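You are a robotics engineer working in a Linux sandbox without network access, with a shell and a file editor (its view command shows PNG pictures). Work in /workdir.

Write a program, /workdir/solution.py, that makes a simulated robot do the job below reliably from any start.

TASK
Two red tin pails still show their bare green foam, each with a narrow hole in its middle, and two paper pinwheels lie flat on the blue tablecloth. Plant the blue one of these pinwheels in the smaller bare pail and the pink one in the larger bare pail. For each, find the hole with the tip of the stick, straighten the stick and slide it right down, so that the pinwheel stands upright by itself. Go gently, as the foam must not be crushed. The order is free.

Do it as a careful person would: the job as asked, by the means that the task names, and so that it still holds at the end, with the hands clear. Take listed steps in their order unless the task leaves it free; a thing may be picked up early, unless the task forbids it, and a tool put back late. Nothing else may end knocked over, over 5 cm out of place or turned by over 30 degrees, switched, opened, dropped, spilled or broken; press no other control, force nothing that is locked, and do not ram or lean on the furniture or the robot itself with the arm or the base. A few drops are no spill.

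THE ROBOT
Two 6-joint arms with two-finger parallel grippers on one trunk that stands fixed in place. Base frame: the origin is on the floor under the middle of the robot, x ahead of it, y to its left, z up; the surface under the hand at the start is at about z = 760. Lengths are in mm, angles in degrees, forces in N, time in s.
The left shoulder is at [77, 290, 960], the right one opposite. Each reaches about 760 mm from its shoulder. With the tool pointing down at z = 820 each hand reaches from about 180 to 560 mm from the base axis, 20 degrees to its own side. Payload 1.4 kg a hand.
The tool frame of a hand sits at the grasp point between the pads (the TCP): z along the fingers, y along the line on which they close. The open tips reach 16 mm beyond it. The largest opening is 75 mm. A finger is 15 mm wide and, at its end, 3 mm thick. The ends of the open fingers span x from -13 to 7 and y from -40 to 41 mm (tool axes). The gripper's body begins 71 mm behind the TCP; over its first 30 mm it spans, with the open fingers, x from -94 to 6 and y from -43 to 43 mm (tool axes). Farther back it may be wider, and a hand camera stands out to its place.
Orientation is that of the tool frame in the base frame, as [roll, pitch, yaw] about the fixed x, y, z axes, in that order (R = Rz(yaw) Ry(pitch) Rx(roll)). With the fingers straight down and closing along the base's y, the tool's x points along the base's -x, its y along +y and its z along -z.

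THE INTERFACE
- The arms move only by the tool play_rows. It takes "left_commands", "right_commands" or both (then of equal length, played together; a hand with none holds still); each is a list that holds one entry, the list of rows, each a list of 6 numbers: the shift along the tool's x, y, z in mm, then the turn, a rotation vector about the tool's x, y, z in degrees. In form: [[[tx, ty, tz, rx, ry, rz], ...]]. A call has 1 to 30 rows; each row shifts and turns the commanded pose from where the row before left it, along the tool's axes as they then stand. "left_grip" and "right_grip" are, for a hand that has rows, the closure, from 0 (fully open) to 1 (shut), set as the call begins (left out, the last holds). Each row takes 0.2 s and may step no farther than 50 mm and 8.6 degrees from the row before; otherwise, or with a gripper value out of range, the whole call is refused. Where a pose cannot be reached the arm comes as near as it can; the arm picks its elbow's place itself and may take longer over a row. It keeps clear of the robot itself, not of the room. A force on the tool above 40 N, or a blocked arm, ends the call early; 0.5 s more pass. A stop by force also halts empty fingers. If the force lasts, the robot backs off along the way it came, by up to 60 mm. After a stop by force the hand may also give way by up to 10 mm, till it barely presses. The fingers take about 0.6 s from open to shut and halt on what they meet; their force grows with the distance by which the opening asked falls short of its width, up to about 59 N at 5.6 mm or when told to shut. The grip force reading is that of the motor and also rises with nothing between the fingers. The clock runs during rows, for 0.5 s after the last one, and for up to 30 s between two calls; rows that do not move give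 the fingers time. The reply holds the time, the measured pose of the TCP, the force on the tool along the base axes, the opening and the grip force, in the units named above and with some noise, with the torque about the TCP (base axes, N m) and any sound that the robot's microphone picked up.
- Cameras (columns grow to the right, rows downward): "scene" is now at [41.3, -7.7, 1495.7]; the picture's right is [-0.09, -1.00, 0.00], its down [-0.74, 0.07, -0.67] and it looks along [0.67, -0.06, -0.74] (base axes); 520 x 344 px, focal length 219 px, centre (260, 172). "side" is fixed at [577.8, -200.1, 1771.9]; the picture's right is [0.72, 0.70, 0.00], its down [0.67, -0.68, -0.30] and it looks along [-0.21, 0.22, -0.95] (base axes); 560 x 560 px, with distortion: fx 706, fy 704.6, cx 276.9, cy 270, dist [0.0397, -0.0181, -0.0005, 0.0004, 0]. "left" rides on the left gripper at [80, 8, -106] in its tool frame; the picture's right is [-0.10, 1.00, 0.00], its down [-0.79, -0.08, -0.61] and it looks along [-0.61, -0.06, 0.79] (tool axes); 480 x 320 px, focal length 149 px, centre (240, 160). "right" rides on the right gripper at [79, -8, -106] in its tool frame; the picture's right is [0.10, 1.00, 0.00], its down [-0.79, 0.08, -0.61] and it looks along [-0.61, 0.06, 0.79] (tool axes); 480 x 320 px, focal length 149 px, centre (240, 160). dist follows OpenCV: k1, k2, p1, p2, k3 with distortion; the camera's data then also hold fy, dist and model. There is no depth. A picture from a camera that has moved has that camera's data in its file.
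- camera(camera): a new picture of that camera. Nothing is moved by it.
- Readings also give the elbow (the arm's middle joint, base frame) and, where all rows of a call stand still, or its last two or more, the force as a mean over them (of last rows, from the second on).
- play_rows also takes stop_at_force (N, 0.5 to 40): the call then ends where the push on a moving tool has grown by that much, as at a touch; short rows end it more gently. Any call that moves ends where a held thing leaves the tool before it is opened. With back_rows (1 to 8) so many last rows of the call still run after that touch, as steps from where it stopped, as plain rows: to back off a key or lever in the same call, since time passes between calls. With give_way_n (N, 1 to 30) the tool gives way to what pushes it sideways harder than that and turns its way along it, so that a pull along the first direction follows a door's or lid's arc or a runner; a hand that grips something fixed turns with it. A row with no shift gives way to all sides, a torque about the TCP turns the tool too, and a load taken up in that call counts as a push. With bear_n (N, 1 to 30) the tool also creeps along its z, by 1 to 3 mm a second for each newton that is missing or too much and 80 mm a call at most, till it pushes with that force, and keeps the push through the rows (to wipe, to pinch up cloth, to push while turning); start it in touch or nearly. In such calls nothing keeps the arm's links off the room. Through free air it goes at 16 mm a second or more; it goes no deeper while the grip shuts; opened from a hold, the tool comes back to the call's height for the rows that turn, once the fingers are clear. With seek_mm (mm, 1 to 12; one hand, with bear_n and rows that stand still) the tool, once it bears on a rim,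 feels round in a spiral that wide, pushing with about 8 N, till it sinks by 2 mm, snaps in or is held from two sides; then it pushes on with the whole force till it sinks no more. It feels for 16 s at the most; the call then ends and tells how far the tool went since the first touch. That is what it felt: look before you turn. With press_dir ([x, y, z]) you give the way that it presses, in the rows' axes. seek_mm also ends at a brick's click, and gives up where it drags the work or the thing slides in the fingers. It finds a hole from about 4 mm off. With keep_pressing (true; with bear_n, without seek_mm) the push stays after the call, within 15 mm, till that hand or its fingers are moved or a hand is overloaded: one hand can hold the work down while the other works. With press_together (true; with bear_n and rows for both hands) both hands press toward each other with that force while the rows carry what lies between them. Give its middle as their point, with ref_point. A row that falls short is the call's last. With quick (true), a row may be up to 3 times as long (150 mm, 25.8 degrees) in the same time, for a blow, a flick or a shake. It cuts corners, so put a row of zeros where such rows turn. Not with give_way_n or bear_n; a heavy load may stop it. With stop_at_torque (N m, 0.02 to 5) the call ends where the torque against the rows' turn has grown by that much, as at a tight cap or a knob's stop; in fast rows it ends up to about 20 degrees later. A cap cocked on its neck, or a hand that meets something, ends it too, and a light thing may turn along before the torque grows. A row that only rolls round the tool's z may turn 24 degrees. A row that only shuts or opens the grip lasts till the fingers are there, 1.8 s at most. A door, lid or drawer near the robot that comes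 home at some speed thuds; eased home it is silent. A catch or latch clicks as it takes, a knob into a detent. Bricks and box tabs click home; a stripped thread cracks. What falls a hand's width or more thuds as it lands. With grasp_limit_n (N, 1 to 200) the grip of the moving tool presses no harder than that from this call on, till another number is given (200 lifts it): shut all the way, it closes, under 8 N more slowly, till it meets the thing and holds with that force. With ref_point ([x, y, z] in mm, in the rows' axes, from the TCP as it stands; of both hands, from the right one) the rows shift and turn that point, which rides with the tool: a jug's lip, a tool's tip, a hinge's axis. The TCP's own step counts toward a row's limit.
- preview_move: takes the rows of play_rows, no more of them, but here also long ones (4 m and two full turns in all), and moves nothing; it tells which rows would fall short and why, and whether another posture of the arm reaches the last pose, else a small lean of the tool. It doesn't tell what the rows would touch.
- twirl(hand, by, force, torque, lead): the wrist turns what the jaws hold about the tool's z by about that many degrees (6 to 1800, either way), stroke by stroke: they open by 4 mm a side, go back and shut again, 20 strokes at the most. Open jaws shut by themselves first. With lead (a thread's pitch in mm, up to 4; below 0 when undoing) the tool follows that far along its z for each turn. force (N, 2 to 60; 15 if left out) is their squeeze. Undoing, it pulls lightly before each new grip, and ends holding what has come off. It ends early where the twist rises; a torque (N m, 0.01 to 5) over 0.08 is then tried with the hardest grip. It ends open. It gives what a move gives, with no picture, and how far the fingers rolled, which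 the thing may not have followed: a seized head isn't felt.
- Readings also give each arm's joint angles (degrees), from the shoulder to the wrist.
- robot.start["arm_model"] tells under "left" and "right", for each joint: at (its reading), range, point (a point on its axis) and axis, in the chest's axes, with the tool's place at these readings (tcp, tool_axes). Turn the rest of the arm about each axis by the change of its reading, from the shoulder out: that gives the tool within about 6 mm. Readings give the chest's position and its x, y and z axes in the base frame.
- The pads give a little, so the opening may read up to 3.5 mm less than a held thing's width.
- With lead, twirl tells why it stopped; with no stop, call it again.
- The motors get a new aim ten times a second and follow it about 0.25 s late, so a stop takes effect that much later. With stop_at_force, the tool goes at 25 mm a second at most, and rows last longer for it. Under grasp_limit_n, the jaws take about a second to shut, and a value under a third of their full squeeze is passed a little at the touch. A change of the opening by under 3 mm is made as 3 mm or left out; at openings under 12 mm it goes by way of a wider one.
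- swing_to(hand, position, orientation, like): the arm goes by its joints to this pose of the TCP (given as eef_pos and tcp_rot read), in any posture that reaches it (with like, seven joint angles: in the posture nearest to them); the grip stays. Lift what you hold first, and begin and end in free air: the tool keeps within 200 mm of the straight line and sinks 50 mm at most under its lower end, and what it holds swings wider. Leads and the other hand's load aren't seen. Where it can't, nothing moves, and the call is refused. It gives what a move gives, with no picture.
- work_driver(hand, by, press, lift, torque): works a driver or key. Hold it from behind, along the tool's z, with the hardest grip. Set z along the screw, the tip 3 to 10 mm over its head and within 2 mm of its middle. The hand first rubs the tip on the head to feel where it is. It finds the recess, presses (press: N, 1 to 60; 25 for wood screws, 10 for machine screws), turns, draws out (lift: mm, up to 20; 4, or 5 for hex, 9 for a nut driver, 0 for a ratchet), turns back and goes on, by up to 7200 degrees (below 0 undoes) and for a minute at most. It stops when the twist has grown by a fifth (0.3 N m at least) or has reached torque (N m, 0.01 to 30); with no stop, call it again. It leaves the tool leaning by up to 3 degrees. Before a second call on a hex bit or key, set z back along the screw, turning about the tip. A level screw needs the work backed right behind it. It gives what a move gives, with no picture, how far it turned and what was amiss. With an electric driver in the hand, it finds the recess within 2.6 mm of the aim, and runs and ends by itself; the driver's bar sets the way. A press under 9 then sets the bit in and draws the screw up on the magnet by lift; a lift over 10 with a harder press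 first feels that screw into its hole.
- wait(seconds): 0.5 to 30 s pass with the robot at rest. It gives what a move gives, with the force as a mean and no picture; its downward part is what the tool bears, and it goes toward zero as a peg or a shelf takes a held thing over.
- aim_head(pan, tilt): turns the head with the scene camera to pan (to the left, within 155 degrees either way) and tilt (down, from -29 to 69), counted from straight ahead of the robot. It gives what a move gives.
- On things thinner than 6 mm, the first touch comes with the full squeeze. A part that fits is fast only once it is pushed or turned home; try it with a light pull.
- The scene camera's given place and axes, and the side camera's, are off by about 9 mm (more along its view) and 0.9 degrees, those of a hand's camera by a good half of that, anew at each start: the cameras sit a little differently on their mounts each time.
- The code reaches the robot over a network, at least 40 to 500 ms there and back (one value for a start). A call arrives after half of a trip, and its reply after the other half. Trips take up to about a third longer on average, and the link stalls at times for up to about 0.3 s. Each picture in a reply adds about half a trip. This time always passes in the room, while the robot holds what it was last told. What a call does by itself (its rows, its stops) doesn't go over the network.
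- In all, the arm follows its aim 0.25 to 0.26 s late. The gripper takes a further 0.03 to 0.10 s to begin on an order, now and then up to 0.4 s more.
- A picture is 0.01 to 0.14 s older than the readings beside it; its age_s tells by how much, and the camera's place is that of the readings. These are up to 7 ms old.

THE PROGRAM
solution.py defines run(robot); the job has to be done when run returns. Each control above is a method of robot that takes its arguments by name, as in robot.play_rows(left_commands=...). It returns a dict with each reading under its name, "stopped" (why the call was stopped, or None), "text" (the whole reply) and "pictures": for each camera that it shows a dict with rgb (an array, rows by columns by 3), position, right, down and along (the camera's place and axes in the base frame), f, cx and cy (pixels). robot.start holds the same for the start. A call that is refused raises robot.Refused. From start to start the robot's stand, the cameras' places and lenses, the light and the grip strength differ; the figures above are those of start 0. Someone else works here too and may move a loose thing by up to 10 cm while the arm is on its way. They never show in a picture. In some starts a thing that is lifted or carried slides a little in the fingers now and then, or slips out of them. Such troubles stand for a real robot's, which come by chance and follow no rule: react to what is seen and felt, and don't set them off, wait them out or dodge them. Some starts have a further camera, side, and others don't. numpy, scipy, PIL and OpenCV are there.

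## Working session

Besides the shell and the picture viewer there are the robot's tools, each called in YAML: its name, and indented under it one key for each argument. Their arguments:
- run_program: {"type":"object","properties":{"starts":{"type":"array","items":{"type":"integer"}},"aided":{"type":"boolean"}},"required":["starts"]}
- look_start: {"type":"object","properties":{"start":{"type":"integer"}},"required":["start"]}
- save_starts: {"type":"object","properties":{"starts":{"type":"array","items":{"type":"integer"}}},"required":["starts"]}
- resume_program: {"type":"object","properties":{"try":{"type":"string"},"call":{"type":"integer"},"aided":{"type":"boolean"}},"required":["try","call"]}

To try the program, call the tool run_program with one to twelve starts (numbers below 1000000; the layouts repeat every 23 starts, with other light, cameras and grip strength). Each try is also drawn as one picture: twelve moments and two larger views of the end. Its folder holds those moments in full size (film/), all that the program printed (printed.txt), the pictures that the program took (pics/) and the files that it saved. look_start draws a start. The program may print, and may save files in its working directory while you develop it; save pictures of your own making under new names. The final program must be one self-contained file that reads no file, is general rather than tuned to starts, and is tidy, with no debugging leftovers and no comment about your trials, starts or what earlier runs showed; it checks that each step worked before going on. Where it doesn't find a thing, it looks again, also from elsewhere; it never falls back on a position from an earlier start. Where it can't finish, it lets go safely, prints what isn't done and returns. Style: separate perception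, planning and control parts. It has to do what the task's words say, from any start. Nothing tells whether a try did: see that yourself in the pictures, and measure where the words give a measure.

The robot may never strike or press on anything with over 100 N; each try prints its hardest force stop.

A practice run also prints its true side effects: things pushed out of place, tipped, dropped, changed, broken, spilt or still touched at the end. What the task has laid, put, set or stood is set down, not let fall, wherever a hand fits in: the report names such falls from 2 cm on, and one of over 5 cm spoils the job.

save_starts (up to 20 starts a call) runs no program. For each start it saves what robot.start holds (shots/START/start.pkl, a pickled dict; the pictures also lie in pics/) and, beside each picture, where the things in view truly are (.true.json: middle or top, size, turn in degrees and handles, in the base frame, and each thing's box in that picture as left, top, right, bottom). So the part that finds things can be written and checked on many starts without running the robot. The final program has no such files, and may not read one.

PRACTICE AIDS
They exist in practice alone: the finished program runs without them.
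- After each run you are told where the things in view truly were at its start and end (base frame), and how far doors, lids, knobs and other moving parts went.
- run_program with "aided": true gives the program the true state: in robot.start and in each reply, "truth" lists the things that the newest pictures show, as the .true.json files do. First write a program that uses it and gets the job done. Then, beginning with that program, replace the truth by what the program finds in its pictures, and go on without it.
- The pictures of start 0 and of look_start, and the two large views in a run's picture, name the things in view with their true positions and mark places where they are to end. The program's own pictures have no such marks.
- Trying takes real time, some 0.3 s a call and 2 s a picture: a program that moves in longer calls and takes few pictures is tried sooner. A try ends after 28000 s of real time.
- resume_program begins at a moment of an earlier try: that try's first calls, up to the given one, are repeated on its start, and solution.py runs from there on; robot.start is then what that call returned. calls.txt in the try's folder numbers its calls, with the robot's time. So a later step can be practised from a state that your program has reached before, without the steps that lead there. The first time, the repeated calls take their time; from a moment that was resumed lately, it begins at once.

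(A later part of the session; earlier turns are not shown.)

```bash
cd /workdir && cat src/p2a_chain.py src/p2b_planning.py src/p3a_arm.py
```

```text
# ======================================================================================
# Planning
# ======================================================================================

class Chain:
    """Kinematics of one arm: a yaw joint, three pitch joints and two crossing wrist joints."""

    def __init__(self, start, side):
        model = start["arm_model"][side]
        chest, origin = np.array(start["chest axes"]), np.array(start["chest position"])
        self.moving = [i for i, (low, high) in enumerate(model["range"]) if high > low]
        self.home = np.array(model["at"])[self.moving] * DEG
        self.limits = np.array(model["range"])[self.moving] * DEG
        self.points = origin + np.array(model["point"])[self.moving] @ chest
        self.axes = unit(np.array(model["axis"])[self.moving] @ chest)
        tool = np.array(model["tool_axes"]) @ chest
        self.tool = Pose(origin + np.array(model["tcp"]) @ chest, frame(tool[2], tool[0]))
        camera = start["pictures"][side]
        self.lens = (np.array(camera["position"]) - self.tool.p) @ self.tool.R
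        self.lens_axes = self.tool.R.T @ frame(camera["along"], camera["right"])

    def forward(self, q):
        """Tool position and axes, and the joints' points and axes, for rows of joint angles."""
        q = np.atleast_2d(q)
        R, t = np.tile(np.eye(3), (len(q), 1, 1)), np.zeros((len(q), 3))
        points, axes = [], []
        for point, axis, angle in zip(self.points, self.axes, (q - self.home).T):
            points.append(t + R @ point)
            axes.append(R @ axis)
            R = R @ rotation(np.outer(angle, axis))
            t = points[-1] - R @ point
        return t + R @ self.tool.p, R @ self.tool.R, np.stack(points, 1), np.stack(axes, 1)

    def inverse(self, p, R):
        """Joint angles for rows of tool poses, and the room left to a joint's limit or full stretch."""
        p, R = np.reshape(p, (-1, 3)), np.reshape(R, (-1, 3, 3))
        base, shoulder, elbow, wrist, p5, p6 = self.points
        yaw, pitch, _, _, a5, a6 = self.axes
        cross = p6 + a6 * dot(p5 - p6, a6)
        turn = R @ self.tool.R.T
        aim = p + turn @ (cross - self.tool.p)
        t1 = angle_about(yaw, cross - base, aim - base)
        back = rotation(np.outer(-t1, yaw))
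        aim, turn = base + apply(back, aim - base), back @ turn
        bend = angle_about(a5, pitch, a6)
        t5 = np.sign(bend) * angle_between(pitch, turn @ a6) - bend
        e5 = rotation(np.outer(t5, a5))
        t234 = angle_about(pitch, e5 @ a6, turn @ a6)
        e234 = rotation(np.outer(t234, pitch))
        t6 = angle_about(a6, a5, apply((e234 @ e5).transpose(0, 2, 1), turn @ a5))
        upper, fore = elbow - shoulder, wrist - elbow
        span = aim - e234 @ (cross - wrist) - shoulder
        cosine = (dot(span, span) - upper @ upper - fore @ fore) / (2 * norm(upper) * norm(fore))
        bend = angle_about(pitch, upper, fore)
        t3 = np.sign(bend) * np.arccos(np.clip(cosine, -1, 1)) - bend
        t2 = angle_about(pitch, upper + rotation(np.outer(t3, pitch)) @ fore, span)
        q = self.home + np.stack([t1, t2, t3, t234 - t2 - t3, t5, t6], axis=1)
        q = (q + np.pi) % (2 * np.pi) - np.pi
        room = np.minimum(q - self.limits[:, 0], self.limits[:, 1] - q).min(axis=1)
        slack = norm(upper) + norm(fore) - norm(span)
        return q, np.minimum(room, (slack - 8) * 0.4 * DEG)

    def solve(self, poses):
        return self.inverse([pose.p for pose in poses], [pose.R for pose in poses])

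    def outward(self, pose):
        """The level direction, away from the shoulder, of the plane in which the arm bends."""
        way = unit(np.cross(self.forward(self.solve([pose])[0])[3][0, 1], UP))
        return way * np.sign(way @ (pose.p - self.points[0]))

    def poses(self, q):
        return [Pose(p, R) for p, R in zip(*self.forward(q)[:2])]



# ---------------------------------------------------------------------------- room to move

def hand_balls(chain, gap):
    """Balls (x, y, z, radius) that cover a hand, in its tool's axes; the finger ends come first."""
    y = gap / 2
    halves = np.array([[0, y + 2, 9, 9], [-8, y + 6, -12, 13], [-20, y + 8, -34, 20],
                       [-35, y + 8, -58, 26], [-72, 22, -88, 24], [-18, 22, -88, 24]])
    lens = chain.lens
    middle = [[-44, 0, -125, 38], [-44, 0, -165, 40], [5, lens[1], -120, 13],
              [45, lens[1], -120, 12], [lens[0] + 4, lens[1], lens[2] - 6, 18]]
    return np.vstack([np.stack([halves, halves * [1, -1, 1, 1]], axis=1).reshape(-1, 4), middle])


def pinwheel_balls(stick, start=0.0):
    """Balls that cover the stick from some way above its tip, and all that the vanes sweep."""
    kind = stick.kind
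    shaft = stick.at(np.arange(start + STICK_RADIUS, kind.length, 20.0))
    hub = stick.at(kind.length - HUB_INSET) + VANE_OFFSET * stick.facing
    angles = np.r_[0:360:20] * DEG
    ring = np.outer(np.cos(angles), stick.axis) + np.outer(
        np.sin(angles), np.cross(stick.axis, stick.facing))
    paper = hub + np.vstack([(kind.vane_radius - 14) * ring, 0.55 * kind.vane_radius * ring[::2]])
    return np.vstack([np.c_[shaft, np.full(len(shaft), STICK_RADIUS)],
                      np.c_[paper, np.full(len(paper), 16.0)]])


def placed_balls(p, R, balls):
    """Balls given in the tool's axes, for rows of tool poses."""
    centres = p[:, None] + balls[:, :3] @ R.transpose(0, 2, 1)
    return np.concatenate([centres, np.broadcast_to(balls[:, 3:], centres[..., :1].shape)], axis=-1)


def arm_balls(chain, q, gap, load=None):
    """Balls that cover an arm, and a pinwheel in its hand, for rows of joint angles."""
    p, R, points, _ = chain.forward(q)
    local = hand_balls(chain, gap)
    if load is not None:
        local = np.vstack([local, pinwheel_balls(load)])
    share = np.linspace(0, 1, 6)[:, None]
    links = np.concatenate([points[:, 2:3] * (1 - share) + points[:, 3:4] * share,
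                            points[:, 4:5]], axis=1)
    links = np.concatenate([links, np.full(links.shape[:2] + (1,), 45.0)], axis=-1)
    return np.concatenate([placed_balls(p, R, local), links], axis=1)


def gap_between(balls, others):
    """For rows of balls, the least distance to a set of other balls."""
    centres = balls[..., :3].reshape(-1, 3)
    distance = cdist(centres, others[:, :3]) - others[:, 3]
    return (distance.min(axis=1).reshape(balls.shape[:-1]) - balls[..., 3]).min(axis=-1)


def gap_to_pail(balls, kind, mouth):
    """For rows of balls, the least distance to a pail's wall and its foam."""
    r, z = norm(balls[..., :2] - mouth[:2]), balls[..., 2] - mouth[2] + kind.foam_height
    wall = np.array([kind.rim_radius - kind.foot_radius, kind.rim_height])
    spot = np.stack([r - kind.foot_radius, z], axis=-1)
    to_wall = norm(spot - np.clip(spot @ wall / (wall @ wall), 0, 1)[..., None] * wall)
    inside = spot[..., 0] * wall[1] < z * wall[0]
    to_foam = np.where(inside, z - kind.foam_height, np.inf)
    return (np.minimum(to_wall, to_foam) - balls[..., 3]).min(axis=-1)


class Table:
    """What is known of the things on the table."""

    def __init__(self):
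        self.mouths = {}        # of each pail
        self.lying = {}         # pinwheels on the cloth
        self.planted = {}       # pinwheels in their pails
        self.display = np.inf   # the x at which the baskets and crates behind the pails begin

    def update(self, mouths, lying):
        """Take in what was seen from afar; a planted pinwheel goes where its pail has gone."""
        self.lying = lying
        self.planted = {kind: stick for kind, stick in self.planted.items() if kind not in lying}
        planted = {kind.pail: kind for kind in self.planted}
        for pail, mouth in mouths.items():
            if pail in planted:
                if norm(mouth - self.mouths.get(pail, np.inf)) < 45:
                    continue
                self.planted[planted[pail]].tip = mouth - pail.hole_depth * UP
            self.mouths[pail] = mouth
        if mouths and np.isinf(self.display):
            self.display = max(mouth[0] for mouth in mouths.values()) + 120

    def clearance(self, balls, but=(), others=()):
        """For rows of balls, the least distance to all things but some, and to other balls."""
        x, z, radius = balls[..., 0], balls[..., 2], balls[..., 3]
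        behind = np.minimum(np.maximum(self.display - x, z - TABLE - 100), self.display + 130 - x)
        gaps = [(behind - radius).min(axis=-1)]
        if "cloth" not in but:
            gaps.append((z - TABLE - radius).min(axis=-1))
        gaps += [gap_to_pail(balls, kind, mouth) for kind, mouth in self.mouths.items()
                 if kind not in but]
        things = [pinwheel_balls(stick) for stick in [*self.lying.values(), *self.planted.values()]
                  if stick.kind not in but]
        gaps += [gap_between(balls, thing) for thing in [*things, *others]]
        return np.min(gaps, axis=0)


def rest_pose(chain):
    """Hand down, to its own side and out of the head's view of the table."""
    side = np.sign(chain.points[0][1])
    return Pose(np.array([250.0, 430.0 * side, TABLE + 250]), frame(-UP, [-1.0, 0.0, 0.0]))


def plan_route(chain, table, start, goal, gap, load, others):
    """Joint angles to pass through that keep clear of things, or None."""
    share = np.linspace(0, 1, 13)[:, None]

    def shortfall(vias):
        first = start + (vias[:, None] - start) * share
        q = np.concatenate([first, vias[:, None] + (goal - vias[:, None]) * share[1:]], axis=1)
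        balls = arm_balls(chain, q.reshape(-1, 6), gap, load)
        clear = table.clearance(balls, others=others).reshape(len(vias), -1)
        tool = balls[:, 0, :3].reshape(len(vias), -1, 3)
        travel = norm(np.diff(tool, axis=1, prepend=tool[:, :1])).cumsum(axis=1)
        wanted = np.minimum(clear[:, :1] + 0.15 * travel, clear[:, -1:] + 0.15 * (
            travel[:, -1:] - travel))
        return (np.minimum(wanted - 3, 45) - clear).max(axis=1), travel[:, -1]

    middle = (start + goal) / 2
    if shortfall(middle[None])[0][0] <= 0:
        return [goal]
    random = np.random.default_rng(0)
    for spread in (10, 20, 35):
        vias = start + (goal - start) * random.uniform(0, 1, (150, 1))
        vias += random.normal(size=vias.shape) * spread * DEG
        vias = np.clip(vias, chain.limits[:, 0] + 8 * DEG, chain.limits[:, 1] - 8 * DEG)
        short, length = shortfall(vias)
        cost = np.where(short <= 0, length + 150 * norm(vias - middle), np.inf)
        if np.isfinite(cost.min()):
            return [vias[cost.argmin()], goal]
    return None


# ---------------------------------------------------------------------------- picking up

GRIP_SLANT = 29 * DEG   # of the fingers toward the tip, so that the hand's camera sees the tip
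APPROACH_GAP = 36.0     # between the fingers as they come down


@dataclass
class Grasp:
    side: str
    roll: float         # about the stick
    cost: float = 0.0

    def pose(self, stick, back=0.0):
        """The tool's pose on the stick, or some way back along the fingers."""
        onto = rotation(self.roll * stick.axis) @ stick.facing
        z = onto * np.cos(GRIP_SLANT) - stick.axis * np.sin(GRIP_SLANT)
        return Pose(stick.grip - back * z, frame(z, -stick.axis))


def plan_grasp(chains, table, stick):
    """The hand, and its roll about the stick, with the most room to take a lying pinwheel."""
    best = None
    for side, roll in product(chains, np.r_[-30:31:3] * DEG):
        grasp, chain = Grasp(side, roll), chains[side]
        q, room = chain.solve([grasp.pose(stick, back) for back in (0, 40, 80, 120, 160)])
        clear = table.clearance(arm_balls(chain, q, APPROACH_GAP), but=("cloth", stick.kind)).min()
        reach = norm((table.mouths[stick.kind.pail] - chain.points[0])[:2])
        grasp.cost = (abs(roll) / DEG + 2 * max(0, 25 - clear) + 2 * max(0, 12 - room.min() / DEG)
                      + 0.2 * reach)
        if room.min() > 2 * DEG and clear > 2 and (best is None or grasp.cost < best.cost):
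            best = grasp
    return best


def plan_lift(chain, table, pose, load):
    """Two poses that take a pinwheel off the cloth and out from under the pails' flare."""
    best = (np.inf, [pose.shifted(30 * UP), pose.shifted(160 * UP)])
    for azimuth, length in product(np.r_[0:360:20] * DEG, (0, 25, 50, 75)):
        away = length * heading(azimuth)
        way = [pose.shifted(0.6 * away + 30 * UP), pose.shifted(away + 160 * UP)]
        steps = [pose.shifted((way[0].p - pose.p) * share) for share in (0.5, 1)]
        steps += [way[0].shifted((way[1].p - way[0].p) * share) for share in (0.25, 0.5, 0.75, 1)]
        q, room = chain.solve(steps)
        clear = table.clearance(arm_balls(chain, q, 8, load), but=("cloth",))
        cost = 0.1 * length + np.maximum(0, 25 - clear).sum() + max(0, 8 - room.min() / DEG)
        if room.min() > 0 and cost < best[0]:
            best = (cost, way)
    return best[1]


def plan_set_down(chain, table, load, former):
    """The tool's pose that lays a held pinwheel on the cloth again, near where it lay, or None."""
    R = frame(former.axis, former.facing) @ frame(load.axis, load.facing).T
    best = (np.inf, None)
    for x, y in product(np.r_[-80:81:20], repeat=2):
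        pose = Pose(former.tip + [x, y, 0] - R @ load.tip, R)
        q, room = chain.solve([pose.shifted(above * UP) for above in (0, 50, 100, 150)])
        clear = table.clearance(arm_balls(chain, q, APPROACH_GAP, load), but=("cloth",)).min()
        cost = 0.15 * np.hypot(x, y) + max(0, 30 - clear)
        if room.min() > 2 * DEG and clear > 0 and cost < best[0]:
            best = (cost, pose)
    return best[1]


# ---------------------------------------------------------------------------- planting

STAGES = ((150.0, 85.0), (55.0, 52.0), (8.0, 26.0))    # tip short of the mouth, and above it
ENTRY_LEAN = 6 * DEG    # of the stick, away from the arm, so that the tip's edge dips in first
RUN_IN = 45.0           # height over the mouth from which the tip comes down at it
# A tip that rests on the foam slides away from the arm, so it is aimed short.  Try by try: how far
# short of the mouth, and how far aside.
ENTRY_AIMS = ((2.0, 0.0), (2.0, 0.0), (2.6, 0.7), (2.6, -0.7), (1.2, 0.0), (3.5, 0.0),
              (2.0, 1.4), (2.0, -1.4))
LAST_DROP = 16.0        # the stick may be let go this far above the hole's bottom at the most


@dataclass
class Sighting:
    """A held stick as seen relative to the mouth of its hole, and what the arm read meanwhile."""
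    stick: Stick
    pose: Pose
    mouth: np.ndarray       # where the arm's readings put it

    def aim(self, tip, axis=UP):
        """The tool's pose that gives the stick a direction and its tip a place by the mouth."""
        turned = self.pose.turned(np.cross(self.stick.axis, axis), self.mouth + self.stick.tip)
        return turned.shifted(tip - self.stick.tip)


def entry_axis(chain, seen):
    """The stick's direction as its tip meets the foam: leaning as far as the arm's reach allows."""
    axes = [unit(UP + lean * chain.outward(seen.pose)) for lean in np.linspace(ENTRY_LEAN, -DEG, 8)]
    room = chain.solve([seen.aim(RUN_IN * UP, axis) for axis in axes])[1]
    return axes[np.argmax(room >= min(6 * DEG, room.max()))]


def upright_pose(load, tip, yaw):
    """The tool's pose that holds a stick upright on a point, the fingers pointing along yaw."""
    R = frame(UP, heading(yaw)) @ frame(load.axis, np.array([0.0, 0.0, 1.0])).T
    return Pose(tip - R @ load.tip, R)


def stage_pose(load, mouth, yaw, stage):
    short, above = stage
    return upright_pose(load, mouth - short * heading(yaw) + above * UP, yaw)


def clear_of_stick(pose):
    """Where an opened hand goes from an upright stick: back, and up over the pail's rim."""
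    return pose.shifted(85 * UP - 65 * unit(across(pose.R[:, 2], UP)))


def watch_poses(chain, mouth):
    """Tool poses within reach whose camera has a mouth in the clear part of its picture."""
    azimuth, elevation, distance, right, down, roll = (v.ravel() for v in np.meshgrid(
        np.r_[90:271:10] * DEG, np.r_[32, 40, 48] * DEG, [175.0, 200.0, 230.0, 265.0],
        [-0.8, -0.4, 0.0, 0.4, 0.8], [-0.7, -0.45], np.r_[0:360:20] * DEG))
    sight = -heading(azimuth) * np.cos(elevation)[:, None] - np.outer(np.sin(elevation), UP)
    ray = unit(np.stack([right, down, np.ones_like(down)], axis=1))
    outer = frame(sight, apply(rotation(sight * roll[:, None]), across(UP, sight)))
    lens_axes = outer @ frame(ray, np.array([0.0, 1.0, 0.0])).transpose(0, 2, 1)
    R = lens_axes @ chain.lens_axes.T
    p = mouth - sight * distance[:, None] - R @ chain.lens
    q, room = chain.inverse(p, R)
    top = ray * distance[:, None] + 70 * lens_axes[:, 2]
    top = top[:, :2] / top[:, 2:]
    in_sight = (np.abs(top) < [1.4, 0.95]).all(axis=1) & (top[:, 1] < 0.9 * np.abs(top[:, 0]) - 0.1)
    cost = 0.12 * distance + 25 * (1 + lens_axes[:, 2, 2]) + np.maximum(0, 15 - room / DEG)
    keep = (room > 7 * DEG) & in_sight
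    return q[keep], azimuth[keep], cost[keep]


@dataclass
class Planting:
    yaw: float              # of the holding hand's fingers
    watch: np.ndarray       # joint angles of the watching arm
    cost: float


def plan_planting(holder, watcher, table, load):
    """How one hand holds the pinwheel over its pail, and from where the other one watches."""
    kind = load.kind
    mouth = table.mouths[kind.pail]
    watch, azimuth, watch_cost = watch_poses(watcher, mouth)
    watch_balls = arm_balls(watcher, watch, 0)
    watch_clear = table.clearance(watch_balls)
    best = None
    for yaw in np.r_[-70:71:10] * DEG:
        heights = [*STAGES, (0.0, RUN_IN), (0.0, 5.0), (0.0, -kind.pail.hole_depth)]
        poses = [stage_pose(load, mouth, yaw, stage) for stage in heights]
        q, room = holder.solve(poses + [clear_of_stick(poses[-1])])
        balls = arm_balls(holder, q[:-1], 8, load)
        clear = table.clearance(balls, but=(kind.pail, "cloth")).min()
        if room.min() < 0 or clear < 0:
            continue
        cost = 0.5 * max(0, 60 - clear) + 1.5 * max(0, 25 - room.min() / DEG) + 0.05 * abs(yaw) / DEG
        cost += 0.3 * max(0, abs(q[-2, 4] / DEG - 90) - 35)
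        standing = pinwheel_balls(poses[-1].carry(load))[None]
        for pail, other in table.mouths.items():
            if pail is not kind.pail and not table.planted:
                nearest = (norm(standing[..., :2] - other[:2]) - standing[..., 3]).min()
                cost += 0.15 * max(0, 200 - nearest)
        apart = np.abs(np.sin(azimuth - yaw))
        hopeful = np.flatnonzero((apart > 0.7) & (watch_clear > 30))
        if not len(hopeful):
            continue
        clear = np.minimum(gap_between(watch_balls[hopeful], balls.reshape(-1, 4)),
                           watch_clear[hopeful])
        total = cost + watch_cost[hopeful] + 50 * (1 - apart[hopeful]) + np.maximum(0, 55 - clear)
        total[clear < 30] = np.inf
        if total.min() < (best.cost if best else np.inf):
            best = Planting(yaw, watch[hopeful[total.argmin()]], total.min())
    return best


def depth_in_reach(chain, load):
    """How deep a held stick can go into its hole before the hand nears the rim or the foam."""
    tool, pail = upright_pose(load, np.zeros(3), 0.0), load.kind.pail
    drops = np.arange(0.0, 160.0)
    balls = placed_balls(tool.p - np.outer(drops, UP), np.tile(tool.R, (len(drops), 1, 1)),
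                         hand_balls(chain, 2 * STICK_RADIUS))
    return min(drops[np.argmax(gap_to_pail(balls, pail, np.zeros(3)) < 3)], pail.hole_depth)


# ======================================================================================
# Control
# ======================================================================================

LEAD_LIMIT = np.array([10, 10, 25, 3 * DEG, 3 * DEG, 3 * DEG])
GENTLE_LAG = 11.0       # so much more lag of a hand that is held up makes a push of about 4 N
FORCE_LIMIT = 8.5       # N as read, of which some 2 N are friction in the joints
EMPTY_GAP = 3.0         # shut fingers that are nearer than this hold nothing


class Trouble(Exception):
    """A step didn't work out."""


class Misheld(Trouble):
    """The pinwheel can't be planted as it lies in the fingers."""


class Arm:
    """One arm: its readings, the pose it was last told, and moves that allow for its friction."""

    def __init__(self, robot, side):
        self.robot, self.side, self.chain = robot, side, Chain(robot.start, side)
        self.read(robot.start)
        self.told = self.pose
        self.load = None        # the held pinwheel, in the tool's axes
        self.lead = np.zeros(6)  # by how much the arm must be told to go beyond its aim

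    def read(self, reply):
        turn = Rotation.from_euler("xyz", reply[f"{self.side}_tcp_rot"], degrees=True)
        self.pose = Pose(np.array(reply[f"{self.side}_eef_pos"], float), turn.as_matrix())
        self.q = self.joints(self.pose)
        self.gap = reply[f"{self.side}_opening"]
        self.force = np.array(reply[f"{self.side}_force"])

    def joints(self, pose):
        return self.chain.solve([pose])[0][0]

    def balls(self):
        return arm_balls(self.chain, self.q, self.gap, self.load)[0]

    def look(self):
        return View.of(self.robot.camera(camera=self.side)["pictures"][self.side])

    def look_in_hand(self):
        """A picture, placed in the tool's axes."""
        return self.look().placed(self.chain.lens, self.chain.lens_axes)

    def tool_of(self, view):
        """The tool's pose in the frame in which a view of its camera is placed."""
        R = view.R @ self.chain.lens_axes.T
        return Pose(view.p - R @ self.chain.lens, R)

    def play(self, poses, **options):
        """Pass through poses, one a row."""
        for first in range(0, len(poses), 30):
            rows, told = [], self.told
            for pose in poses[first:first + 30]:
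                step = np.r_[(pose.p - told.p) @ told.R, rotvec_of(told.R.T @ pose.R) / DEG]
                rows.append(step.tolist())
                told = pose
            reply = self.robot.play_rows(**{f"{self.side}_commands": [rows]}, **options)
            self.read(reply)
            self.told = told
            if reply["stopped"] or "out of reach" in reply["text"]:
                self.told = self.pose
                raise Trouble(f"the {self.side} arm was stopped: {reply['stopped'] or 'out of reach'}")

    def grip(self, gap, **options):
        """Open or shut the fingers, and give them time."""
        self.play([self.told] * 5, **{f"{self.side}_grip": 1 - gap / 75.0}, **options)

    def along(self, path, speed):
        """Follow a finely drawn path at about so many mm a row, easing in and out."""
        steps = np.array([a.error_to(b) for a, b in zip(path, path[1:])])
        rows = np.r_[0, np.maximum(norm(steps[:, :3]), 250 * norm(steps[:, 3:])).cumsum()] / speed
        count = int(np.ceil(1.3 * rows[-1] + 1e-6))
        time = np.arange(1, count + 1) / count
        marks = np.interp(time - 0.11 * np.sin(2 * np.pi * time), rows / max(rows[-1], 1e-9),
                          np.arange(len(path)))
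        index = np.minimum(marks.astype(int), len(steps) - 1)
        self.play([path[i].plus(steps[i] * (mark - i)) for i, mark in zip(index, marks)])

    def move(self, goal, speed=15.0):
        self.along([self.told, goal], speed)
        self.lead = self.error(self.told)

    def follow(self, route, speed=20.0):
        """Go by the joints through rows of joint angles."""
        knots = [self.joints(self.told), *route]
        q = np.vstack([np.linspace(a, b, 20)[1:] for a, b in zip(knots, knots[1:])])
        self.along([self.told, *self.chain.poses(q)], speed)
        self.lead = self.error(self.told)

    def point(self, pose):
        """What is steered: the tip of the held stick, or else the grasp point."""
        return pose.carry(self.load).tip if self.load else pose.p

    def error(self, goal):
        return np.r_[self.point(goal) - self.point(self.pose), self.pose.error_to(goal)[3:]]

    def steer(self, goal, speed, gain):
        """Go toward a pose, and take a share of what is still missing into the lead."""
        told = goal.turned(self.lead[3:], self.point(goal)).shifted(self.lead[:3])
        self.along([self.told, told], speed)
        error = self.error(goal)
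        self.lead = np.clip(self.lead + gain * error, -LEAD_LIMIT, LEAD_LIMIT)
        note('steer', self.side, self.point(self.pose), error[:3], error[3:] / DEG, self.lead[:3], self.force)  #DEV
        return error

    def settle(self, goal, within, speed=8.0):
        """Steer until the steered point is within some mm of its place."""
        for _ in range(8):
            if norm(self.steer(goal, speed, gain=0.7)[:3]) < within:
                break

    def touch_down(self, goal, step=3.5):
        """Go toward a pose in short steps, and ease off where something holds the hand up."""
        start, way = self.pose, self.error(goal)
        count = int(np.ceil(max(norm(way[:3]), 150 * norm(way[3:])) / step))
        for share in np.arange(1, count + 1) / count:
            pose = start.turned(share * way[3:], self.point(start)).shifted(share * way[:3])
            height = self.point(self.pose)[2]
            error = self.steer(pose, step / 1.5, np.array([0.4, 0.4, 0, 0.1, 0.1, 0.1]))
            if height - self.point(self.pose)[2] > 0.6 * step:
                self.lead[2] += 0.25 * error[2]
            elif -error[2] > 3:
                self.settle(self.pose.shifted(3.5 * UP), within=1.2, speed=3)
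                return

    def lag(self):
        """How far the steered point is above where it was told to be; a measure of the push."""
        return self.point(self.pose)[2] - self.point(self.told)[2]

    def creep(self, goal, step, turn_gain=0.0):
        """Go down (or up) to a goal's height, steering sideways; stops short if held up.

        The steps all go one way, which keeps the joints' friction, and so the error, steady.
        """
        for _ in range(int(abs(self.error(goal)[2] / step) + 15)):
            error = self.error(goal)
            if error[2] / step < 0.5 or -np.sign(step) * self.force[2] > FORCE_LIMIT:
                break
            turned = self.told.turned(turn_gain * error[3:], self.point(self.told))
            self.play([turned.shifted(np.r_[0.45 * error[:2], step])])
            note(' steer ', self.side, self.error(goal)[:3], self.error(goal)[3:] / DEG, 'lag', self.lag(), self.force)  #DEV
        self.lead = self.error(self.told)
```

```bash
cd /workdir && cat dev/foot.py; for s in 8 12; do echo == $s; grep -E "LOAD|two|TROUBLE|ENTER|SLIDE|foam|DONE|shut" runs/024_start$s/notes.txt | cut -c1-220 | head -50; done
```

```text
import pickle, traceback
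np.set_printoptions(precision=2, suppress=True, linewidth=250)
KNOWN, LOG, LINES, CLOCK = {}, [], [], [0, 0]
NAMES = {PINK: ('medium pink pinwheel', 'left medium pinwheel vanes', 'floral foam block big'), BLUE: ('small blue pinwheel', 'right small pinwheel vanes', 'floral foam block small')}
def note(*a):
    import re
    t = ' '.join(f'{x:.2f}' if isinstance(x, float) else str(x) for x in a)
    LINES.append(f'{CLOCK[0]:3d} ' + re.sub(r'\s+', ' ', t.replace('array', '').replace('np.float64', '')))
def truth(kind):
    try:
        n, v, f = NAMES[kind]; c = np.array(KNOWN[n]['centre']); ax = np.array(KNOWN[v]['axis']); u = unit(np.array(KNOWN[v]['pivot']) - 11 * ax - c); u = unit(across(u, unit(ax)))
        m = np.r_[KNOWN[f]['centre'][:2], KNOWN[f]['foot_top_z'][1]]
        return f"T {(c - u * kind.length / 2 - m).round(1)} {(u[:2] / DEG).round(1)} m{m} {KNOWN[f]['tilt']}"
    except KeyError:
        return ''
def held(arm):
    l = arm.load; out = f"L {-l.tip @ l.axis:.1f} s {np.arcsin(-l.axis[2]) / DEG:.1f} g {l.at(-l.tip @ l.axis).round(1)} gap {arm.gap}"
    try:
        n, v, f = NAMES[l.kind]; c = np.array(KNOWN[n]['centre']); ax = np.array(KNOWN[v]['axis']); u = unit(np.array(KNOWN[v]['pivot']) - 11 * ax - c); u = unit(across(u, unit(ax)))
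        t = arm.pose.inverse().carry(Stick(l.kind, c - u * l.kind.length / 2, u, ax))
        out += f" | TL {-t.tip @ t.axis:.1f} s {np.arcsin(-t.axis[2]) / DEG:.1f} g {t.at(-t.tip @ t.axis).round(1)}"
    except KeyError: pass
    return out
class Hook(BaseException): pass
JOBS = []
_init = Job.__init__
def _keep(self, robot): JOBS.append(self); _init(self, robot)
Job.__init__ = _keep
class Recorder:
    def __init__(s, robot):
        s.robot, s.start, s.Refused, s.old = robot, robot.start, robot.Refused, []
        if 'REPLAY' in globals():
            s.old = pickle.load(open(f'/workdir/runs/{REPLAY[0]}/log.pkl', 'rb'))[:REPLAY[1] + 1]
            s.start = s.old.pop(0)[2]
        s.armed = 'experiment' in globals()
        s.take('start', {}, s.start)
    def take(s, name, kw, r):
        for t in r.get('truth', []):
            n = t['name']
            if n == 'floral foam block': n += ' big' if t['size'][0] > 150 else ' small'
            KNOWN[n] = t
        LOG.append((name, kw, r, {k: KNOWN[k] for k in sum(NAMES.values(), ()) if k in KNOWN}))
        if r.get('stopped') or 'short' in r.get('text', '') or 'sound' in r.get('text', ''): note('TEXT', [l for l in r['text'].split('\n') if not l.startswith(('left_', 'right_', 'chest', 'head'))][:6])
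    def __getattr__(s, name):
        def call(**kw):
            if s.old:
                old = s.old.pop(0); assert old[0] == name, (old[0], name); r = old[2]
                if not s.old: LINES.clear()
            elif s.armed:
                s.armed = False; raise Hook()
            else: r = getattr(s.robot, name)(**kw)
            CLOCK[0] += 1; s.take(name, kw, r); return r
        return call
main = run
def run(robot):
    try:
        try: main(Recorder(robot))
        except Hook: experiment(JOBS[-1])
    except Exception:
        note('CRASH', traceback.format_exc()[-700:])
    finally:
        pickle.dump(LOG, open('log.pkl', 'wb')); open('notes.txt', 'w').write('\n'.join(LINES) + '\n')
        print('\n'.join(l[:110] for l in LINES if any(w in l for w in ('CRASH', 'TROUBLE', 'DONE')))[-600:])
== 8
 32 shut 5.90 [-0.46 -0.1 2.14]
 33 LOAD L 113.8 s 29.7 g [-0. -0. 0.] gap 5.9 | TL 100.8 s 28.6 g [ 0.5 1.2 -1. ]
 35 LOAD L 113.9 s 29.6 g [-0. -0. 0.] gap 5.9 | TL 102.8 s 28.3 g [ 0.8 2. -1.6]
 37 LOAD L 114.0 s 29.6 g [-0. -0. 0.] gap 5.9 | TL 102.1 s 28.3 g [ 1.1 3.1 -2.2]
 40 LOAD L 114.0 s 29.5 g [-0. -0. 0.] gap 5.9 | TL 99.7 s 25.4 g [ 1.8 0.1 -3.8]
 41 foam [-31.82 9.28 0. ] -40.00 [ 7.33 1.3 102.18 22.46 62.56 -18.78]
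 43 LOAD L 114.0 s 29.5 g [-0. -0. 0.] gap 5.9 | TL 101.3 s 24.6 g [ 0.9 -1.3 -1.8]
 44 foam [0.66 3.45 0. ] -50.00 [ 0.4 1.42 99.61 30.21 48.86 -31.52]
 57 two [-12.3 16.9 15.97] [(0.97), (0.77)] [True, True] L 99.3 s 25.3 g [ 5.8 -2. -12.3] gap 5.9 | TL 101.0 s 24.8 g [ 1.3 -1.4 -2.6]
 57 TROUBLE the pink pinwheel has slid in the fingers
 99 shut 5.50 [-0.28 0.21 -6.1 ]
100 LOAD L 107.2 s 29.6 g [-0. 0. 0.] gap 5.5 | TL 96.3 s 29.2 g [ 3.2 0.8 -5.7]
102 LOAD L 107.2 s 29.6 g [-0. 0. 0.] gap 5.5 | TL 98.1 s 29.2 g [ 2.9 0.5 -5.3]
104 LOAD L 107.2 s 29.6 g [-0. 0. 0.] gap 5.5 | TL 97.3 s 29.2 g [ 3. -0.7 -5.4]
107 LOAD L 107.2 s 29.6 g [-0. 0. 0.] gap 5.5 | TL 97.5 s 28.2 g [ 3.9 1.5 -7.3]
108 foam [-5.29 7.03 0. ] 40.00 [ -8.74 5.96 100.05 25.75 49.6 -28.88]
121 two [-8.63 -8.14 8.58] [(0.97), (0.77)] [True, True] L 98.8 s 27.7 g [ 3.9 -0.4 -7.5] gap 5.5 | TL 97.7 s 28.1 g [ 4.3 -0.1 -8. ]
133 two [ 0.3 0.35 -0.32] [(0.96), (0.93)] [True, True] L 99.1 s 27.8 g [ 3.8 -0.7 -7.2] gap 5.5 | TL 98.7 s 27.7 g [ 4.1 -0.3 -7.9]
140 two [-1.29 -1.25 1.39] [(0.98), (0.98)] [True, True] L 97.7 s 28.4 g [ 5.3 -0.9 -9.8] gap 5.5 | TL 98.3 s 27.9 g [ 3.9 1. -7.4]
148 ENTER False [ 4.4 0.92 -1.26]
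151 two [ 0.02 0.27 -0.11] [(0.96), (0.95)] [True, True] L 97.9 s 28.3 g [ 5. -1.2 -9.4] gap 5.5 | TL 99.2 s 27.5 g [ 3.8 1.1 -7.4]
163 two [ 0.82 0.64 -0.89] [(0.96), (0.9)] [True, True] L 98.8 s 27.8 g [ 4. -0.8 -7.7] gap 5.5 | TL 98.4 s 27.9 g [ 3.8 1.4 -7.1]
172 two [-0.42 -0.46 0.31] [(0.97), (0.92)] [True, True] L 98.5 s 27.7 g [ 4.2 -0.7 -8.1] gap 5.5 | TL 98.5 s 27.8 g [ 3.8 1.9 -7.2]
181 ENTER False [ 3.38 0.93 -2.21]
184 two [-0.69 -0.66 0.97] [(0.96), (0.93)] [True, True] L 97.5 s 28.3 g [ 5.4 -0.8 -9.9] gap 5.5 | TL 99.4 s 27.3 g [ 4.2 0.3 -8.2]
199 two [ 0.58 0.51 -0.73] [(0.97), (0.91)] [True, True] L 98.3 s 27.7 g [ 4.4 -0.7 -8.4] gap 5.5 | TL 98.9 s 27.4 g [ 4.2 0.5 -8.1]
207 two [ 0.1 0.13 -0.17] [(0.97), (0.93)] [True, True] L 98.5 s 27.8 g [ 4.4 -0.7 -8.3] gap 5.5 | TL 98.3 s 27.5 g [ 4.1 -0.3 -7.9]
216 ENTER True [ -0.58 0.7 -11.06]
234 SLIDE 70.00 70.35 6.40 [ 0.2 -0.7 1.3] T [ 0.3 -0.4 -70. ] [-0.1 0.2] m[ 605. -172. 855.] 0
237 DONE blue pinwheel True T [ -0.7 0.7 -70. ] [0.7 0.1] m[ 605. -172. 855.] 0
260 shut 5.50 [-0.14 -1.61 -4.84]
261 LOAD L 114.2 s 29.4 g [ 0. -0. -0.] gap 5.5 | TL 97.8 s 29.1 g [ 3.3 1.5 -6. ]
263 LOAD L 114.2 s 29.4 g [ 0. -0. -0.] gap 5.5 | TL 99.4 s 29.2 g [ 2.8 2.2 -5.1]
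265 LOAD L 114.3 s 29.4 g [ 0. -0. -0.] gap 5.5 | TL 99.2 s 29.2 g [ 2.7 2. -4.8]
268 LOAD L 114.3 s 29.4 g [ 0. -0. -0.] gap 5.5 | TL 99.5 s 25.1 g [ 3.9 0.8 -8.4]
269 foam [-31.52 11.04 0. ] -50.00 [ 1.23 9.06 91.71 30.72 49.78 -30.79]
271 LOAD L 114.3 s 29.4 g [ 0. -0. -0.] gap 5.5 | TL 98.1 s 25.6 g [ 3.3 -1.2 -6.7]
272 foam [1.58 1.49 0. ] -50.00 [ -0.16 2.56 97.84 31.1 48.46 -32.47]
282 two [-13.06 18.52 17.04] [(0.95), (0.76)] [True, True] L 98.2 s 25.8 g [ 7.1 -2.3 -14.6] gap 5.5 | TL 97.9 s 25.7 g [ 3.5 -1.2 -7.1]
282 TROUBLE the pink pinwheel has slid in the fingers
325 shut 5.50 [-1.25 -0.97 -5.22]
326 LOAD L 114.2 s 29.4 g [-0. 0. 0.] gap 5.5 | TL 97.2 s 29.6 g [ 3.1 1.5 -5.6]
328 LOAD L 114.3 s 29.4 g [-0. 0. 0.] gap 5.5 | TL 99.9 s 29.1 g [ 2.9 2.4 -5.2]
330 LOAD L 114.3 s 29.4 g [-0. 0. 0.] gap 5.5 | TL 99.3 s 29.2 g [ 3.1 2.8 -5.6]
333 LOAD L 114.3 s 29.4 g [-0. 0. 0.] gap 5.5 | TL 98.8 s 25.7 g [ 3.6 0.5 -7.4]
334 foam [-31.25 11.06 0. ] -50.00 [ 1.02 8.81 92.1 30.72 49.59 -30.89]
336 LOAD L 114.3 s 29.4 g [0. 0. 0.] gap 5.5 | TL 98.8 s 25.6 g [ 3.1 -1.6 -6.3]
337 foam [1.34 1.08 0. ] -50.00 [ -0.24 2.56 98.11 30.94 48.36 -32.38]
347 two [-13.45 18.9 18.08] [(0.97), (0.76)] [True, True] L 97.4 s 26.5 g [ 8.2 -2.2 -16.4] gap 5.5 | TL 98.2 s 25.7 g [ 3.3 -1.8 -6.8]
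347 TROUBLE the pink pinwheel has slid in the fingers
== 12
 25 shut 6.60 [-1.84 -0.64 14. ]
 26 LOAD L 108.8 s 30.9 g [-0. 0. 0.] gap 6.6 | TL 93.0 s 27.5 g [-5.1 5.4 9. ]
 28 LOAD L 108.9 s 30.8 g [-0. 0. 0.] gap 6.6 | TL 91.1 s 27.7 g [-5.1 5.1 9.1]
 30 LOAD L 109.0 s 30.8 g [-0. 0. 0.] gap 6.6 | TL 92.3 s 27.6 g [-5.3 4.6 9.7]
 33 LOAD L 108.9 s 30.8 g [-0. 0. 0.] gap 6.6 | TL 105.6 s 19.7 g [-1.5 2.2 4. ]
 34 foam [-33.66 9.88 0. ] -40.00 [ 4.66 -1.65 104.91 24.55 60.64 -21.09]
 36 LOAD L 108.9 s 30.8 g [-0. 0. 0.] gap 6.6 | TL 102.7 s 19.7 g [-2.1 0.3 5.8]
 37 foam [ 18.03 -11.74 0. ] -60.00 [ -6.81 10.56 86.21 50.04 38.56 -52.11]
 39 LOAD L 108.9 s 30.8 g [-0. 0. 0.] gap 6.6 | TL 104.6 s 19.8 g [-1.5 2.7 4.2]
 40 foam [ 2.94 -13.12 0. ] -50.00 [ -1.1 3.51 96.96 33.8 48.02 -34.52]
 50 two [-14.29 19.6 18.14] [(0.99), (0.59)] [True, True] L 93.2 s 23.1 g [ 4.7 -2. -10.9] gap 6.6 | TL 106.8 s 19.3 g [-1.4 2.5 3.9]
 50 TROUBLE the pink pinwheel has slid in the fingers
 99 shut 6.30 [-1.16 -0.24 1.42]
100 LOAD L 107.9 s 29.6 g [ 0. 0. -0.] gap 6.3 | TL 107.0 s 29.2 g [ 0.3 4.5 -0.8]
102 LOAD L 108.0 s 29.6 g [ 0. 0. -0.] gap 6.3 | TL 107.4 s 29.1 g [ 0.5 4.8 -1.2]
104 LOAD L 108.0 s 29.6 g [ 0. 0. -0.] gap 6.9 | TL 107.7 s 11.7 g [-0.9 3.3 3.6]
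107 LOAD L 108.0 s 29.6 g [ 0. 0. -0.] gap 6.9 | TL 119.2 s 10.1 g [-1.3 -0. 7.1]
108 foam [ -4.93 -10.3 0. ] 50.00 [-10.65 13.56 89.52 37.32 41.11 -40.27]
118 two [-21.78 -24.63 13.29] [(1.15), (0.81)] [False, True] L 100.1 s 10.8 g [ 0.1 -1.7 -0.6] gap 6.9 | TL 125.4 s 9.0 g [-0.2 -4.7 4.7]
130 two [3.28 3.76 2.27] [(0.94), (0.95)] [False, True] L 97.5 s 10.7 g [-0.8 -1.1 4.3] gap 6.6 | TL 125.7 s 8.9 g [-0.1 -7.3 5.9]
138 two [ 1.35 2.64 -7.44] [(1.04), (1.04)] [False, True] L 104.8 s 11.2 g [-1.3 -0.9 6.8] gap 6.9 | TL 125.2 s 9.1 g [-0.3 -6.3 6.1]
139 ENTER False [ 4.12 -1.56 2.45]
142 TROUBLE the stick is out of sight
150 LOAD L 104.8 s 11.2 g [-1.3 -0.9 6.8] gap 6.9 | TL 125.8 s 9.7 g [-0.7 -6.2 8.3]
151 foam [69.8 12.83 0. ] 40.00 [-10.76 -2.34 125. -14.08 40.68 -13.73]
153 LOAD L 104.8 s 11.2 g [-1.3 -0.9 6.8] gap 6.9 | TL 126.9 s 8.9 g [-0.2 -7.2 6.6]
154 TROUBLE the right hand doesn't see the smaller pail
206 shut 5.90 [-1.84 1.62 3.88]
207 LOAD L 109.4 s 30.6 g [ 0. 0. -0.] gap 5.9 | TL 93.4 s 28.8 g [-1.4 2.6 2.3]
209 LOAD L 109.4 s 30.6 g [ 0. 0. -0.] gap 5.9 | TL 94.9 s 28.5 g [-1. 2.7 1.7]
211 LOAD L 109.4 s 30.6 g [ 0. 0. -0.] gap 5.9 | TL 95.2 s 28.6 g [-1. 2.5 1.5]
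214 LOAD L 109.3 s 30.6 g [ 0. 0. -0.] gap 5.9 | TL 104.3 s 20.7 g [-0.2 2.1 0.5]
215 foam [ -3.97 -19.11 0. ] -50.00 [ -1.19 6.9 94.03 34.07 48.89 -33.65]
217 LOAD L 109.3 s 30.6 g [ 0. 0. -0.] gap 5.9 | TL 105.0 s 20.8 g [-0.4 2.9 0.9]
218 foam [-19.89 11.16 0. ] -50.00 [ 1.98 5.36 95.56 31.29 50.36 -31.52]
220 LOAD L 109.3 s 30.3 g [ 0. 0. -0.] gap 5.9 | TL 104.0 s 20.6 g [-0.6 0.8 1.7]
221 foam [9.64 0.96 0. ] -50.00 [ 0.47 1.34 99.37 31.76 49.6 -32.6 ]
231 two [-13.91 19.09 17.4 ] [(0.98), (0.67)] [True, True] L 93.7 s 23.5 g [ 4.9 -2.2 -11.3] gap 5.9 | TL 107.5 s 20.6 g [ 0. 2.3 -0.2]
231 TROUBLE the pink pinwheel has slid in the fingers
287 shut 6.60 [-1.61 -2.49 2.09]
288 LOAD L 106.9 s 29.7 g [-0. -0. 0.] gap 6.6 | TL 105.6 s 29.6 g [-0.2 3.8 0.1]
290 LOAD L 106.8 s 29.7 g [-0. -0. 0.] gap 6.6 | TL 106.0 s 29.1 g [ 0.2 3.7 -0.7]
292 LOAD L 106.9 s 29.7 g [ 0. -0. 0.] gap 6.6 | TL 106.1 s 29.0 g [-0.1 3.9 -0. ]
295 LOAD L 106.8 s 29.7 g [-0. -0. 0.] gap 6.6 | TL 120.0 s 27.5 g [ 0.5 -0.7 -0.7]
296 foam [-1.42 -9.22 0. ] 50.00 [-10.28 13.64 89.34 37.38 41.59 -39.92]
306 two [ 3.35 4.13 -3.39] [(0.96), (1.06)] [True, True] L 110.1 s 29.7 g [-2.7 -0.5 4.7] gap 6.6 | TL 123.9 s 27.0 g [ 2.4 -3.9 -3.7]
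318 two [-0. 0.13 -0.09] [(0.99), (1.0)] [True, True] L 110.2 s 29.6 g [-2.7 -0.8 4.8] gap 6.3 | TL 122.6 s 26.7 g [ 2.3 -3.7 -3.7]
327 two [-0.25 -0.37 0.35] [(0.99), (1.0)] [True, True] L 109.9 s 29.5 g [-2.6 -0.9 4.6] gap 6.3 | TL 123.3 s 26.4 g [ 2.1 -3.8 -3.3]
333 ENTER True [-0.89 0.79 -6.42]
362 SLIDE 70.00 68.26 43.57 [-4.3 -1.2 7.6] T [ 1.4 1.1 -70. ] [-0.9 -0.1] m[ 604. -173. 854.] 0
```

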